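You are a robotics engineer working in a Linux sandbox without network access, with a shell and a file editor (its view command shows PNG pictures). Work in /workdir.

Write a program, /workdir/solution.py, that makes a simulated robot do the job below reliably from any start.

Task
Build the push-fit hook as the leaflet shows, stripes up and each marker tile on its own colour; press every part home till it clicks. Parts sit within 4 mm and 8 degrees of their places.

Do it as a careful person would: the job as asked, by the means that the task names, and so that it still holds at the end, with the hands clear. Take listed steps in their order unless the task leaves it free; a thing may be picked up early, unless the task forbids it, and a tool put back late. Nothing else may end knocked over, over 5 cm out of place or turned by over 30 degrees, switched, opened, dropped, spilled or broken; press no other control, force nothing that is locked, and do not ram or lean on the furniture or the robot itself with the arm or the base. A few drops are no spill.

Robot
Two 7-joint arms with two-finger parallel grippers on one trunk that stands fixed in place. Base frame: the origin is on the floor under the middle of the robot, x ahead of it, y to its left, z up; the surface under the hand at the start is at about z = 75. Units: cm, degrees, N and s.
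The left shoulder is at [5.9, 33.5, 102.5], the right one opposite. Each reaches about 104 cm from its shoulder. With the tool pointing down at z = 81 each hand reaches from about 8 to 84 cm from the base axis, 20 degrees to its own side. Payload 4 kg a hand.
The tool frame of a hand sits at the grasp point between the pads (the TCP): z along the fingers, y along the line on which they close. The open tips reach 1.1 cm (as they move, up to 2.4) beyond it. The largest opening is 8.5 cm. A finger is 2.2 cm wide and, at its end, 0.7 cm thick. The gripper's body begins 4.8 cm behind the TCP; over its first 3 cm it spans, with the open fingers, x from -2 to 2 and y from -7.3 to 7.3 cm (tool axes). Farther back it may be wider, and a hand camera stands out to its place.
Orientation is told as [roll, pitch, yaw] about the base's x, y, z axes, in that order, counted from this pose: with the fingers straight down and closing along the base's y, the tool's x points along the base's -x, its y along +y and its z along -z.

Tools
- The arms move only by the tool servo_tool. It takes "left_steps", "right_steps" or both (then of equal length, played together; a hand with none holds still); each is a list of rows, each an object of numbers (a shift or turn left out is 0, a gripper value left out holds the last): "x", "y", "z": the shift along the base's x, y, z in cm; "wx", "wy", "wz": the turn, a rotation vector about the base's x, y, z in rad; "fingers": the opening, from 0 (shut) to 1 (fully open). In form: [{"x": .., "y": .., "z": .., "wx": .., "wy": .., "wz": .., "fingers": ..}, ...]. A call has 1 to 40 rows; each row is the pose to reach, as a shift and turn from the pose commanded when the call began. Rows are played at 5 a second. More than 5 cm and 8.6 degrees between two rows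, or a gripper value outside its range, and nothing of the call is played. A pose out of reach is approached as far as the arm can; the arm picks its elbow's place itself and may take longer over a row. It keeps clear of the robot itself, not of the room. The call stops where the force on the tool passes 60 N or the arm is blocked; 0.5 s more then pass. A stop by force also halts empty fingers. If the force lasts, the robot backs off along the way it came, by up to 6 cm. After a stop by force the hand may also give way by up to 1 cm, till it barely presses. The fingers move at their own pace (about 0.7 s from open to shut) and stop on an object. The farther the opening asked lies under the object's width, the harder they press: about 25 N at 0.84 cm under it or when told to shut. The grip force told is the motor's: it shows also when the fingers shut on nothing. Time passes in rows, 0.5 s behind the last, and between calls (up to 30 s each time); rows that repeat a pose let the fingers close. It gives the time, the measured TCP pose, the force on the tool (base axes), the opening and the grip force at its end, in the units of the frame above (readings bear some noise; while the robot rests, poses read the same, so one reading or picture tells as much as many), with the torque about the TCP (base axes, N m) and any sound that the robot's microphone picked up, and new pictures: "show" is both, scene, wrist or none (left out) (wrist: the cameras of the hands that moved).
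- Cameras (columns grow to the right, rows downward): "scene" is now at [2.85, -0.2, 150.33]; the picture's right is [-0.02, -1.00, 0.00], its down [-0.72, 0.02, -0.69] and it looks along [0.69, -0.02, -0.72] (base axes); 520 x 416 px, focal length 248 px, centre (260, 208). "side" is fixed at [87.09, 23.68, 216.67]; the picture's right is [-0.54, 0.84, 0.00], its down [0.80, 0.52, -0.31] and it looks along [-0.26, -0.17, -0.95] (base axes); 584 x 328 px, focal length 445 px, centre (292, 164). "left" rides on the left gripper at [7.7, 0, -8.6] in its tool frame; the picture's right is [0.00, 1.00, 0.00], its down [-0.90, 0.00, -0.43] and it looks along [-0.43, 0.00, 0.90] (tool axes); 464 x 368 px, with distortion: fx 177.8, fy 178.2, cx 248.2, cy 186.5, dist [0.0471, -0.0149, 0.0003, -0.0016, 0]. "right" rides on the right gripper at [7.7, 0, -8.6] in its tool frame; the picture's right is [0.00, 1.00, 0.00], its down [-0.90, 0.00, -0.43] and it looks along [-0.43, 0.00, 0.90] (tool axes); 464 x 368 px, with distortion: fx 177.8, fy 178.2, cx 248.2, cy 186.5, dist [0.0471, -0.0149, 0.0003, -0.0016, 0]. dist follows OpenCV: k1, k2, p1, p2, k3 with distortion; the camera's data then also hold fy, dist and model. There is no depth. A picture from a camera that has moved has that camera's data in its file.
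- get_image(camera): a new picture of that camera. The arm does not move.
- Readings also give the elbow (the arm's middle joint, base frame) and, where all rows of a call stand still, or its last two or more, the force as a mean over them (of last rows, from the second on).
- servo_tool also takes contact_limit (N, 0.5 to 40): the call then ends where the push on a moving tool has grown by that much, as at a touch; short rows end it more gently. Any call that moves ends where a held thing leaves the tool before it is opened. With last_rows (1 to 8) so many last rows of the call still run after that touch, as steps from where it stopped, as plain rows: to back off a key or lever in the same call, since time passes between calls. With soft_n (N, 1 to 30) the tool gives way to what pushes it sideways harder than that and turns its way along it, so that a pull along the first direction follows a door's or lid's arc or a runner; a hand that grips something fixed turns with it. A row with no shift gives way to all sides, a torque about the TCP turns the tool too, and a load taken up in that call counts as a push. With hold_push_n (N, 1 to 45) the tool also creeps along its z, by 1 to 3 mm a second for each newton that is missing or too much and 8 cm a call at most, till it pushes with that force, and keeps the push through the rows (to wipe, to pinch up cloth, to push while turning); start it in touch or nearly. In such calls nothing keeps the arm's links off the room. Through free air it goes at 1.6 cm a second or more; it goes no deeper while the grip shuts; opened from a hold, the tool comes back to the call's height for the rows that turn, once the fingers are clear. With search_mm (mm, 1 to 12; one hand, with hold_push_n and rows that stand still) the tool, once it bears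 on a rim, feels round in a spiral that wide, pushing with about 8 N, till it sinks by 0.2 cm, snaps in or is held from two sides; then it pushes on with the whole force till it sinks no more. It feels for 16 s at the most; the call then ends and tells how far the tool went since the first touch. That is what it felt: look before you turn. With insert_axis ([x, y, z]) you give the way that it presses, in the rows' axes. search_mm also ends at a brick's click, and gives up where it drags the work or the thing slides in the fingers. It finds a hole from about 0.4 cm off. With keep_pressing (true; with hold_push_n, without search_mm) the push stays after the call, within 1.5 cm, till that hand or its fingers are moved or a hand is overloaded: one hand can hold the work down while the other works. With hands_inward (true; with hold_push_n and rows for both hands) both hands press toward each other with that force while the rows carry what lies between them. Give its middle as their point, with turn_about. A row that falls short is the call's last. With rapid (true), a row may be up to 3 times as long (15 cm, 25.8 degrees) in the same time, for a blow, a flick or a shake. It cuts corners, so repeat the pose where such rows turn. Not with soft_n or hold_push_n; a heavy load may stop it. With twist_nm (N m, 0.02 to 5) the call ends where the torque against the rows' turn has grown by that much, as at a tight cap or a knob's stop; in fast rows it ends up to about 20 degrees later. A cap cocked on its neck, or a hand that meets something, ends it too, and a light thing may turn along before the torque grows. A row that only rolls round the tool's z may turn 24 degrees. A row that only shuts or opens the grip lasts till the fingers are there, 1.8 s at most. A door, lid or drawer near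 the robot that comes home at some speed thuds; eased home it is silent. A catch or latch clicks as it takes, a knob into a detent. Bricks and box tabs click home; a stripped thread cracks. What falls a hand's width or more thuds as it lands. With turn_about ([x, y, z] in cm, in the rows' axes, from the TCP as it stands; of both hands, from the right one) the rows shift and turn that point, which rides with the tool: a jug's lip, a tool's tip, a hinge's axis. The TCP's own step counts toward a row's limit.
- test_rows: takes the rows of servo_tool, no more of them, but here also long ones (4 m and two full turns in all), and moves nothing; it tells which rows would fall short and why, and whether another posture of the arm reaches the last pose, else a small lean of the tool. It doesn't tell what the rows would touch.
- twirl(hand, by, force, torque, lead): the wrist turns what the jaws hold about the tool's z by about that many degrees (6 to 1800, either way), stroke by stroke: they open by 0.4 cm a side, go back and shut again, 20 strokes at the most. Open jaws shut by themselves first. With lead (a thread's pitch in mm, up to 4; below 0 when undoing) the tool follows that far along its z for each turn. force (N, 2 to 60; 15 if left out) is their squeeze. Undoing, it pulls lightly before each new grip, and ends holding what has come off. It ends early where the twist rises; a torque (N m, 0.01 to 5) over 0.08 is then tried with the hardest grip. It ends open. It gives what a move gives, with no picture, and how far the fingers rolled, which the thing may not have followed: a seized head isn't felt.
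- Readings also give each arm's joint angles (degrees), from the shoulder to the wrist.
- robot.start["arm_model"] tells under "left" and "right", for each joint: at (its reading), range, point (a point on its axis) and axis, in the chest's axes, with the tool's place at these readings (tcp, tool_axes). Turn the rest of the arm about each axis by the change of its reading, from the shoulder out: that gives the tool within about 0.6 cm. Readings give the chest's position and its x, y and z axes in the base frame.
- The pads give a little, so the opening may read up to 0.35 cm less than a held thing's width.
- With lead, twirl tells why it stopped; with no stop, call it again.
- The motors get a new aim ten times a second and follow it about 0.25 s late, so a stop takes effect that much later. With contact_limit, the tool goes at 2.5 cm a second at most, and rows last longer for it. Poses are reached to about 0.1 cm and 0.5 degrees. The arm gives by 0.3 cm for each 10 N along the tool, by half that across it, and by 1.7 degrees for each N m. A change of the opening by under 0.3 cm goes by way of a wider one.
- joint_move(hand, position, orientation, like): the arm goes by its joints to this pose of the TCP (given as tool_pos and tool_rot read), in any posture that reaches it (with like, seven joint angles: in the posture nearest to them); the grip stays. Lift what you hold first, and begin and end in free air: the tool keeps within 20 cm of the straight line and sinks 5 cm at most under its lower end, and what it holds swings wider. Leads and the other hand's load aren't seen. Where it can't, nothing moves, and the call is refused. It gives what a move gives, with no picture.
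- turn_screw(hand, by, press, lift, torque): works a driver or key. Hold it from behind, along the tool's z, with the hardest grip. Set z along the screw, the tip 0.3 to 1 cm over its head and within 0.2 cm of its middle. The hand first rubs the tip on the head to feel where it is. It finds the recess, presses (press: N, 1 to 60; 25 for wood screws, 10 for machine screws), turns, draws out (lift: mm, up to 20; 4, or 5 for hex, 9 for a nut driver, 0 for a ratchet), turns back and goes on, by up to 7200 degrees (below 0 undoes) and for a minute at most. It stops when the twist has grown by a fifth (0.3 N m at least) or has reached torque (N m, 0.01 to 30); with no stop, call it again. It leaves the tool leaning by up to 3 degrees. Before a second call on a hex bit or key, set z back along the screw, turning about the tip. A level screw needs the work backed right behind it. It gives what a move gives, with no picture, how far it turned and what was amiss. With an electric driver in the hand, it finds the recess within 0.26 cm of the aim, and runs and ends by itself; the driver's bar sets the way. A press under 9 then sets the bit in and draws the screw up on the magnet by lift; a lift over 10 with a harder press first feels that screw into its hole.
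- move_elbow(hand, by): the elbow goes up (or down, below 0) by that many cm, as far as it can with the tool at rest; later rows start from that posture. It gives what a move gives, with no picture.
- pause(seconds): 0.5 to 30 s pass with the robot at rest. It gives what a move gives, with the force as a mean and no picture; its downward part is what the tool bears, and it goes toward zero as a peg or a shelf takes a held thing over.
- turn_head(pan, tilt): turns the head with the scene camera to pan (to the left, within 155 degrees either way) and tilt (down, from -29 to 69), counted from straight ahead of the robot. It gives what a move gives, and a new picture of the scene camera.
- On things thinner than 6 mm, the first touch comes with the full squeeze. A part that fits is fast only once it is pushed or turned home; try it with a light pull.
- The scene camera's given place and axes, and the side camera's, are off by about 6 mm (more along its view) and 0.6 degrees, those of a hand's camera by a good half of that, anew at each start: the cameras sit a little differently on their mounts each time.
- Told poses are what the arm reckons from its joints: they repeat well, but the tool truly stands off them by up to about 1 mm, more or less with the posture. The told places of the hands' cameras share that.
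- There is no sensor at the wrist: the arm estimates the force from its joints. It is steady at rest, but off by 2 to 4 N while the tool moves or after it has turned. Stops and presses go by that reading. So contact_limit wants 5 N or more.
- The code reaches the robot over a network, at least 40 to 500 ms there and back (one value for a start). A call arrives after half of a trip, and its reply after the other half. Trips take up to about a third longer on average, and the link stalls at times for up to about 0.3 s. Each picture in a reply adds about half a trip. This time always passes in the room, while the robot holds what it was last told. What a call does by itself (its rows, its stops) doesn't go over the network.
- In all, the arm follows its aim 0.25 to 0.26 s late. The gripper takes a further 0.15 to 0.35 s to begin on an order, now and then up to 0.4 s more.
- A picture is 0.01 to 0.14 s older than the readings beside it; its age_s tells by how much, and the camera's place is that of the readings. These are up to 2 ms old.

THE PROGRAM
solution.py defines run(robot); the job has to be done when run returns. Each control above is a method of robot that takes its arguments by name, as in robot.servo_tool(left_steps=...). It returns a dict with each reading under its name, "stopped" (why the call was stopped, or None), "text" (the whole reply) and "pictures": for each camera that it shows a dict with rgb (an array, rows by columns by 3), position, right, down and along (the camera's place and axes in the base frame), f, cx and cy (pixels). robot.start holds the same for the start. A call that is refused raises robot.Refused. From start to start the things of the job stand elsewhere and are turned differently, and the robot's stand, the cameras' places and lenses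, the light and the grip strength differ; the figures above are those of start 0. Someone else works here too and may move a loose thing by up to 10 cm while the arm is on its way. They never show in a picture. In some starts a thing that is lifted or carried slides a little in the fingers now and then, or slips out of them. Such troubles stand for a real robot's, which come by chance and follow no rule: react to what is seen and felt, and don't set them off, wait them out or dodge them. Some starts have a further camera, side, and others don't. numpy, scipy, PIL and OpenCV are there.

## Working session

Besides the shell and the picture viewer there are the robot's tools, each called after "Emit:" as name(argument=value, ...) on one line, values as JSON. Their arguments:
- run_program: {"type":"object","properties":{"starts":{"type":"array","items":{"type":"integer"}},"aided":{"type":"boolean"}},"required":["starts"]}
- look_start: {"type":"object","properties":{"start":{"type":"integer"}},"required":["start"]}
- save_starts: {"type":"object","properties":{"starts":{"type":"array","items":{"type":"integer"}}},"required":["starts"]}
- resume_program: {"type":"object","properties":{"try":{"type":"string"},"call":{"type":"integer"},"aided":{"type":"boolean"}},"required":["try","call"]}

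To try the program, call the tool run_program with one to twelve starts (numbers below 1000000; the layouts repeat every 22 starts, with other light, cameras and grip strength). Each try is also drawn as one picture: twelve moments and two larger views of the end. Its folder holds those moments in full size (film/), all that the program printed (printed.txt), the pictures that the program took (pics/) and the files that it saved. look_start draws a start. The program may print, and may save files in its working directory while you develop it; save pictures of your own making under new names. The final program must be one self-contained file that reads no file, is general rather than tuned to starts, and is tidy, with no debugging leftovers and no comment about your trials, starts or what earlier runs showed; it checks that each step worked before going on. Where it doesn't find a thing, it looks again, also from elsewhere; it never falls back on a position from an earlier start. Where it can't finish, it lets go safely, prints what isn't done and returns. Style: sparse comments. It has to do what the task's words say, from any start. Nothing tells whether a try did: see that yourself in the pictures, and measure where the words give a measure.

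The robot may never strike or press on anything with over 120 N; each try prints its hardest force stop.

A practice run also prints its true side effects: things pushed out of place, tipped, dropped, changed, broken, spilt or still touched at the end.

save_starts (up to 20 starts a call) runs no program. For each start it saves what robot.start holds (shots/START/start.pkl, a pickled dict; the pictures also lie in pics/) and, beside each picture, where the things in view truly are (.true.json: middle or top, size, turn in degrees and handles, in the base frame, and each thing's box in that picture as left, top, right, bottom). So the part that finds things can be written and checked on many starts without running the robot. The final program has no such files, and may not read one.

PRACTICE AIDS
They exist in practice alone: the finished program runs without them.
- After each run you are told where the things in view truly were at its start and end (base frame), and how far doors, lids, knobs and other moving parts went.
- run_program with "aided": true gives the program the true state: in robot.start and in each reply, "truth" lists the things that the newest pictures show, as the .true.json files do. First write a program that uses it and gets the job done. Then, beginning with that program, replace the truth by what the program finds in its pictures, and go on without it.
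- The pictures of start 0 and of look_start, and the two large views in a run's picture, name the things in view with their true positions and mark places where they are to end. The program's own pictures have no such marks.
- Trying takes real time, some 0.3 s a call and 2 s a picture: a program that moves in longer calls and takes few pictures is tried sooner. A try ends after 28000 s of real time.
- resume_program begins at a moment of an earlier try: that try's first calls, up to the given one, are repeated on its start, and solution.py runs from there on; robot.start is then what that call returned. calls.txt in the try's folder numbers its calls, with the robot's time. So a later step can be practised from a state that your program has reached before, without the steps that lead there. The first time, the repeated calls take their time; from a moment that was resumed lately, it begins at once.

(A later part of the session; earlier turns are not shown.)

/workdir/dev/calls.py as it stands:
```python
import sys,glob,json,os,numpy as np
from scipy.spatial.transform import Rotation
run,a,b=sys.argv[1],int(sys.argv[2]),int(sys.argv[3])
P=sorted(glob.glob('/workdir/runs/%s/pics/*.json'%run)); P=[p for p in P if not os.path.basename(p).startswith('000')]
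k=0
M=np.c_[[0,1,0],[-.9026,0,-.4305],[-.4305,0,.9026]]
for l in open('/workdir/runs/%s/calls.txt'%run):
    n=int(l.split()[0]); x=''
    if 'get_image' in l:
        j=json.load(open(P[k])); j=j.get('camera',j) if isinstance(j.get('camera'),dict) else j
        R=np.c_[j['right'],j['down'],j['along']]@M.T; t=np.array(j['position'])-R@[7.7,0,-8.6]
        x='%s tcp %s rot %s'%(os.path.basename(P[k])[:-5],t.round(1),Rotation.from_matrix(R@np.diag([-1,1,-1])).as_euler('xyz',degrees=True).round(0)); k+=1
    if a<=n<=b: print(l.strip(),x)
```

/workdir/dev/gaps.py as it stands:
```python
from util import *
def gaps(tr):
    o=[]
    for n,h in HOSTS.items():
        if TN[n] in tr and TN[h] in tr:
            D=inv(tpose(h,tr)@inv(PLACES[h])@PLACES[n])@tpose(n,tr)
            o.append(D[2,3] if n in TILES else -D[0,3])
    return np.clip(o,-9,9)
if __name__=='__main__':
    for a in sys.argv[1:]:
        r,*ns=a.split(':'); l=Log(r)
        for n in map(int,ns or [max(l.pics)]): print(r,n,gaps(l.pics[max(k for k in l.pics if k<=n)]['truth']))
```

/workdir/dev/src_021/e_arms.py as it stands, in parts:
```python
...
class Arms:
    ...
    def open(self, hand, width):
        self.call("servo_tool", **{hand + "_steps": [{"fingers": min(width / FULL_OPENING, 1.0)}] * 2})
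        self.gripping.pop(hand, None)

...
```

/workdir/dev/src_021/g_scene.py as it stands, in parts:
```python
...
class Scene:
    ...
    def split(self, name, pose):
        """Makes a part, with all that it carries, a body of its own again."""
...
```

View /workdir/dev/s217.png

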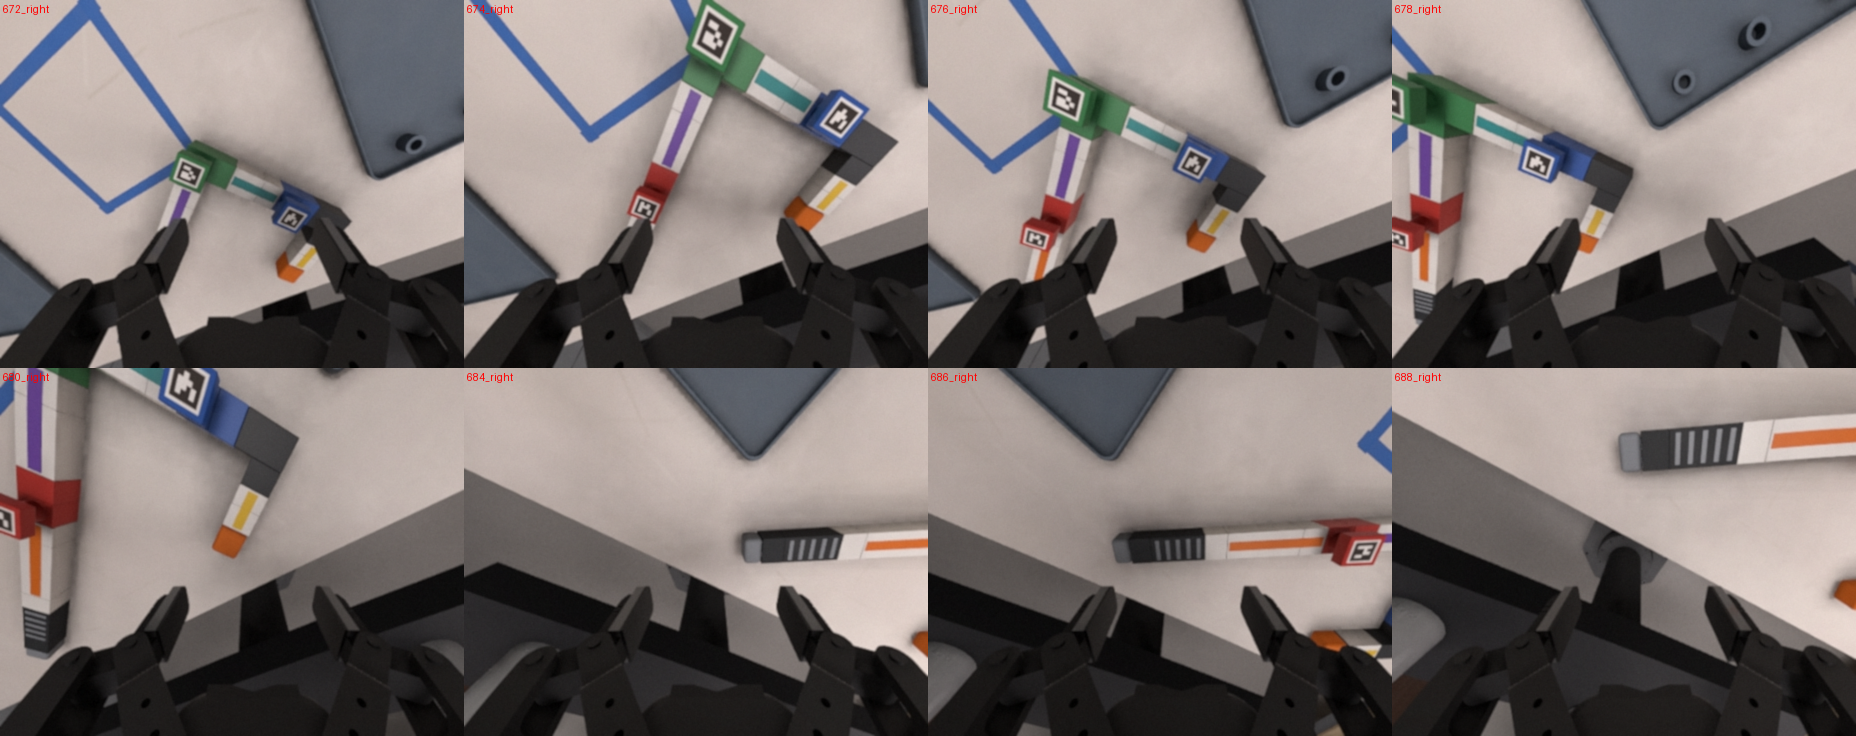

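```bash
cd /workdir && python - <<'EOF'
import glob, json
f=glob.glob('/workdir/shots/0/pics/*.true.json')[0]; print(open(f).read()[:400])
from PIL import Image, ImageDraw
fs=sorted(glob.glob('/workdir/runs/023_start217/pics/*.png'), key=lambda f:int(f.split('/')[-1].split('_')[0]))[-47:-27]
M=Image.new('RGB',(371*5,294*4))
for i,f in enumerate(fs):
    im=Image.open(f).convert('RGB').resize((371,294),Image.LANCZOS); ImageDraw.Draw(im).text((3,3),f.split('/')[-1][:-4],fill=(255,0,0)); M.paste(im,((i%5)*371,(i//5)*294))
M.save('/workdir/dev/s217.png')
EOF
cd dev && OMP_NUM_THREADS=1 python gaps.py 021_start110 021_start111 021_start112
```

```text
{"time_s": 0.0, "things": [{"name": "tool handle", "centre": [51.9, -22.0, 76.4], "size": [10.0, 2.8, 2.8], "yaw": -14.0, "tilt": 0, "foot_top_z": [75.0, 77.8], "box": [220, 125, 249, 152]}, {"name": "orange striped tube", "centre": [67.4, 40.7, 76.8], "size": [2.8, 2.8, 11.5], "yaw": -106.0, "tilt": 90, "foot_top_z": [75.4, 78.2], "box": [357, 268, 391, 300]}, {"name": "red tee", "centre": [68.2,
021_start110 578 [ 0.03  0.05 -0.05  0.05  0.03 -0.05  0.1  -0.02  0.1  -0.01  0.    0.    0.  ]
021_start111 507 [ 0.02  0.07 -0.05  0.04  0.01  0.06  0.05  0.04 -0.05 -0.03  0.    0.    0.  ]
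021_start112 588 [-0.03  0.08 -0.03  0.07 -0.   -0.03  0.01 -0.06  0.01  0.    0.    0.    0.  ]
```

View /workdir/dev/s217.png

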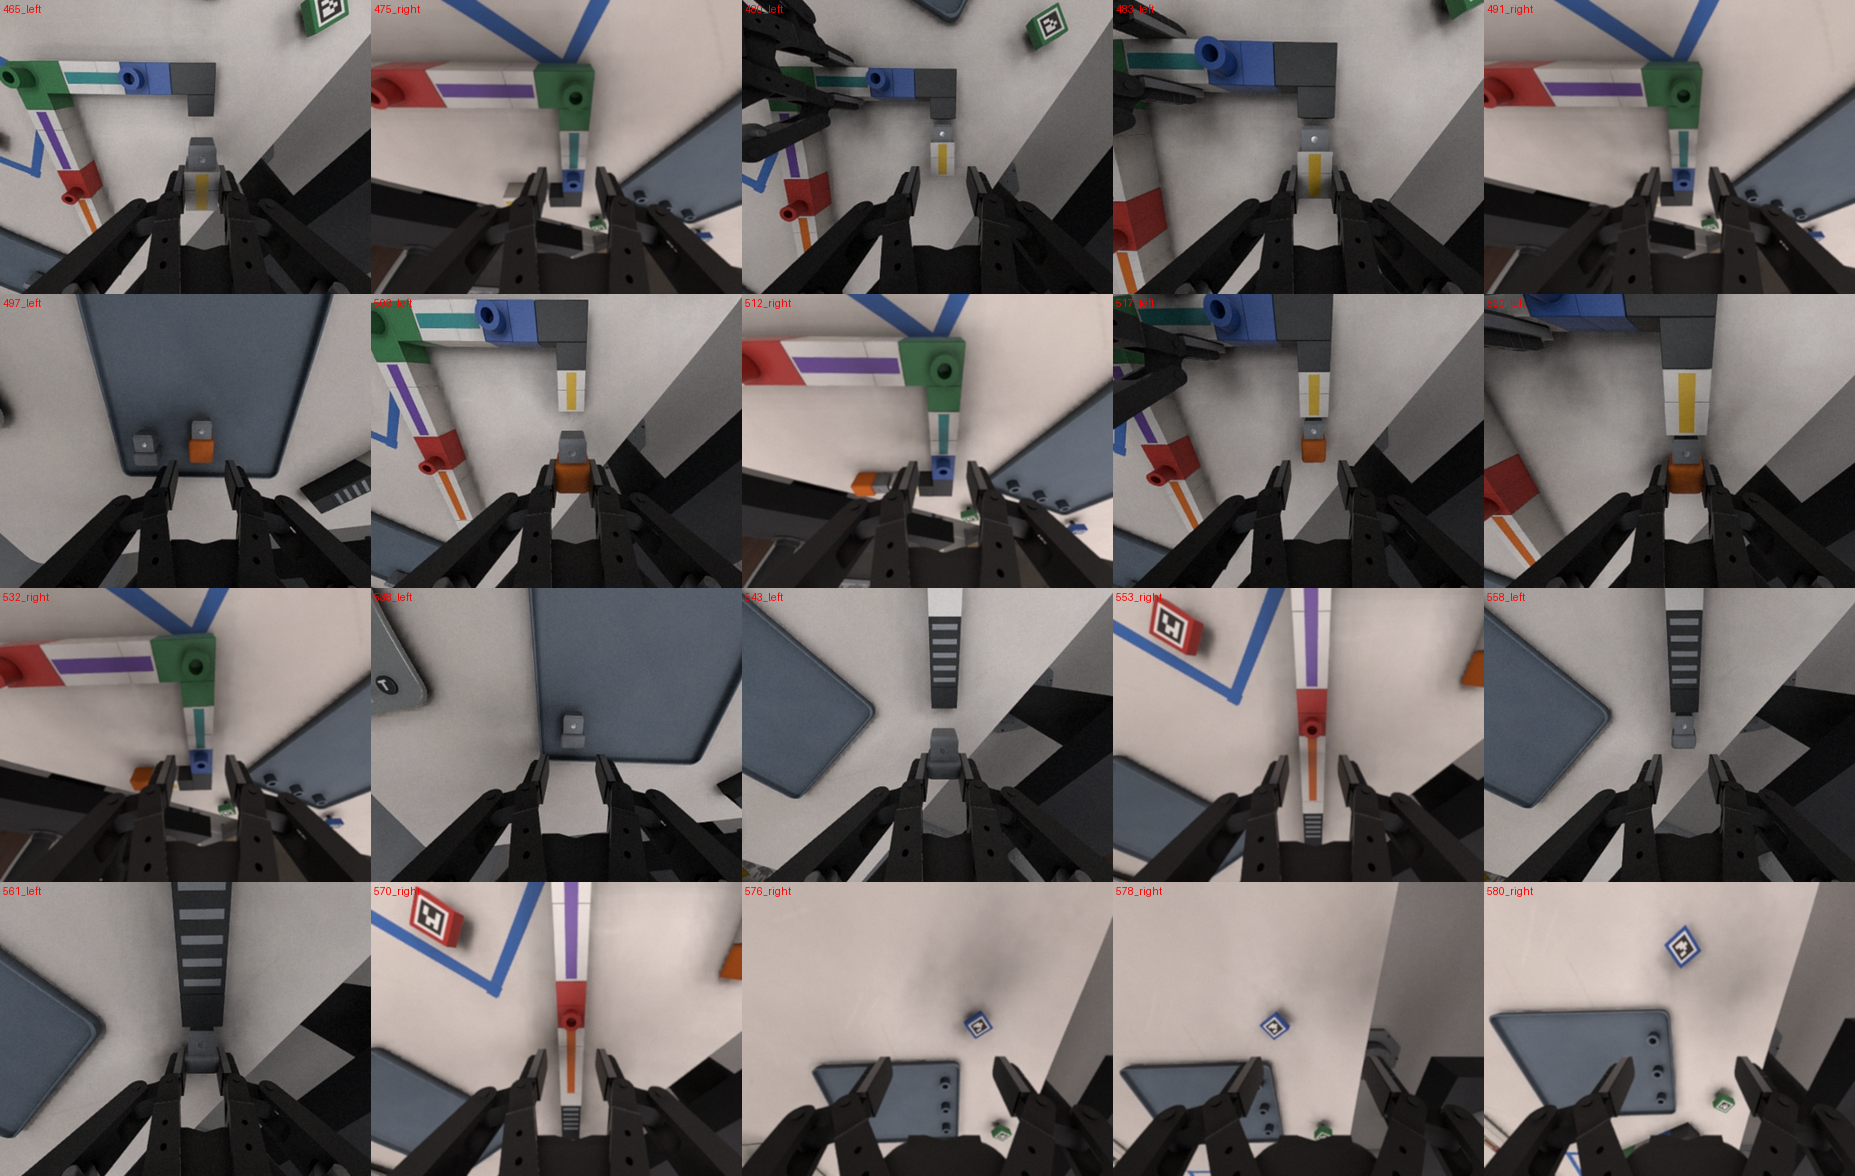

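```bash
cd /workdir && OMP_NUM_THREADS=1 python dev/calls.py 023_start217 470 495; cat > solution.py <<'EOF'
import numpy as np
def show(tag, r):
    t = {x["name"]: np.array(x["centre"]) for x in (r.get("truth") or []) if "centre" in x} if not isinstance(r.get("truth"), dict) else {x["name"]: np.array(x["centre"]) for x in r["truth"]["things"]}
    d = ""
    if "orange tip" in t and "yellow striped tube" in t:
        d = "dist %.2f" % np.linalg.norm(t["orange tip"] - t["yellow striped tube"])
    print(tag, "heard", r.get("heard"), "F", r.get("left_wrist_force"), "w", r.get("left_gripper_width"), r.get("right_gripper_width"), d)
def run(robot):
    show("start", robot.start)
    show("look", robot.get_image(camera="left"))
    along = np.array([np.cos(np.radians(-57)), np.sin(np.radians(-57))])
    for k, s in enumerate([0.5, 0.5, 0.5, 0.5, 0.5, 0.5, -1, -1, -0.5, -0.4]):
        x, y = s * along
        r = robot.servo_tool(left_steps=[dict(x=x / 2, y=y / 2), dict(x=x, y=y)], show="wrist")
        show("push %+.1f" % s, r)
EOF
```

```text
470 915.0 s servo_tool 
471 916.7 s servo_tool 
472 916.8 s get_image 520_left tcp [ 40.7 -12.9  77.8] rot [ -0.  -0. 120.]
473 917.9 s servo_tool 
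474 919.6 s servo_tool 
475 921.4 s servo_tool 
476 922.6 s servo_tool 
477 923.9 s servo_tool 
478 925.1 s servo_tool 
479 927.2 s servo_tool 
480 928.6 s servo_tool 
481 930.0 s servo_tool 
482 931.5 s servo_tool 
483 931.6 s get_image 532_right tcp [ 55.  -18.4  83. ] rot [  -0.  -15. -149.]
484 933.3 s servo_tool 
485 936.6 s joint_move 
486 938.0 s servo_tool 
487 941.8 s joint_move 
488 943.2 s servo_tool 
489 943.4 s get_image 538_left tcp [54.8 35.6 83. ] rot [ -0.  -0. 170.]
490 946.3 s servo_tool 
491 947.9 s servo_tool 
492 949.8 s servo_tool 
493 952.4 s servo_tool 
494 952.5 s get_image 543_left tcp [39.6 18.1 84.2] rot [  0.   0. 123.]
495 953.7 s servo_tool 
```

Emit:
resume_program(try="023_start217", call=479, aided=true)

```text
start 217: the program ran to its end; ended at 939 s after 11 calls; force stops 0; side effects: hook pipe teal is still touched; hook tip is still touched; picture: runs/024_start217/film.png
truly, at the start (base frame, cm): tool handle middle [48.0, -13.0, 76.4], turned 76.0 degrees; orange striped tube middle [67.9, 32.5, 76.8], turned -102.0 degrees; red tee middle [68.0, -32.9, 77.5], turned -88.0 degrees; purple striped tube middle [67.5, 26.0, 76.8], turned -102.0 degrees; green elbow middle [68.5, -45.0, 77.5], turned -88.0 degrees; teal striped tube middle [67.1, 19.5, 76.8], turned -102.0 degrees; blue tee middle [58.5, -33.2, 77.5], turned -88.0 degrees; black elbow middle [59.0, -45.2, 76.8], turned -88.0 degrees; yellow striped tube middle [55.3, 22.1, 76.8], turned -102.0 degrees; orange tip middle [56.2, 28.5, 76.8], turned -102.0 degrees; grey end cap middle [56.5, 35.0, 76.8], turned -102.0 degrees; red marker tile middle [54.5, -10.0, 76.2], turned -157.0 degrees; green marker tile middle [42.2, -22.7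, 76.2], turned 66.0 degrees; blue marker tile middle [47.7, -57.5, 76.2], turned -143.0 degrees; fittings tray middle [61.2, -39.7, 75.9], turned -88.0 degrees; tube tray middle [62.1, 27.2, 75.6], turned -102.0 degrees
truly, at the end (base frame, cm): tool handle middle [44.5, 10.1, 76.4], turned 124.0 degrees; orange striped tube middle [49.4, 2.8, 76.4], turned 34.0 degrees; red tee middle [53.3, -3.0, 77.1], turned 34.0 degrees; purple striped tube middle [56.7, -8.1, 76.4], turned 34.0 degrees; green elbow middle [59.1, -13.6, 77.1], turned 34.0 degrees; teal striped tube middle [56.6, -17.5, 76.4], turned -56.0 degrees; blue tee middle [52.4, -20.3, 77.2], turned -56.0 degrees; black elbow middle [48.0, -21.9, 76.5], turned -56.0 degrees; yellow striped tube middle [44.6, -20.0, 76.5], turned -146.0 degrees; orange tip middle [42.6, -17.0, 76.5], turned -149.0 degrees; grey end cap middle [56.5, 35.0, 76.8], turned -102.0 degrees; red marker tile middle [66.6, -3.5, 76.2], turned -180.0 degrees; green marker tile middle [40.4, -33.5, 76.2], turned 60.0 degrees; blue marker tile middle [47.7, -57.5, 76.2], turned -143.0 degrees; fittings tray middle [61.2, -39.7, 75.9], turned -88.0 degrees; push-fit hook leaflet middle [92.7, -6.4, 88.3], turned -79.0 degrees
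truly, parts that move: table scale tare button slides from 0 (shut) to 2 (open) mm: -0 at the start, -0 to -0 on the way, -0 at the end
start heard None F [-3.5, -0.4, 2.0] w 2.83 2.92 dist 3.55
look heard None F None w None None dist 3.55
push +0.5 heard None F [-7.1, 4.7, 3.6] w 2.83 2.92 dist 3.55
push +0.5 heard None F [-10.2, 9.2, 5.4] w 2.83 2.92 dist 3.61
push +0.5 heard None F [-12.2, 11.8, 5.5] w 2.83 2.92 dist 3.55
push +0.5 heard None F [-13.9, 14.5, 6.0] w 2.83 2.92 dist 3.52
push +0.5 heard None F [-16.3, 16.7, 7.4] w 2.83 2.97 dist 3.61
push +0.5 heard None F [-16.9, 16.8, 8.0] w 2.83 3.0 dist 3.61
push -1.0 heard None F [-9.9, 5.9, 3.3] w 2.83 3.0 dist 3.52
push -1.0 heard None F [-6.7, 1.1, 0.8] w 2.83 2.97 dist 3.61
push -0.5 heard None F [-4.0, -0.5, 0.2] w 2.83 2.92 dist 3.69
push -0.4 heard None F [-2.4, -2.4, -0.3] w 2.83 2.92 dist 3.61
```

```bash
cd /workdir && cp dev/final_022.py solution.py && cmp solution.py runs/023_start221/solution.py && cmp solution.py runs/022_start200/solution.py && echo "identical to the tested file" && python -c "import ast;ast.parse(open('solution.py').read())" && wc -l solution.py && tail -10 solution.py
```

```text
identical to the tested file
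1889 solution.py

def run(robot):
    job = Job(robot)
    for step in (job.build, job.withdraw):
        try:
            step()
        except Setback as setback:
            print(setback)
    if job.scene.to_come:
        print("Not fitted:", ", ".join(job.scene.to_come))
```

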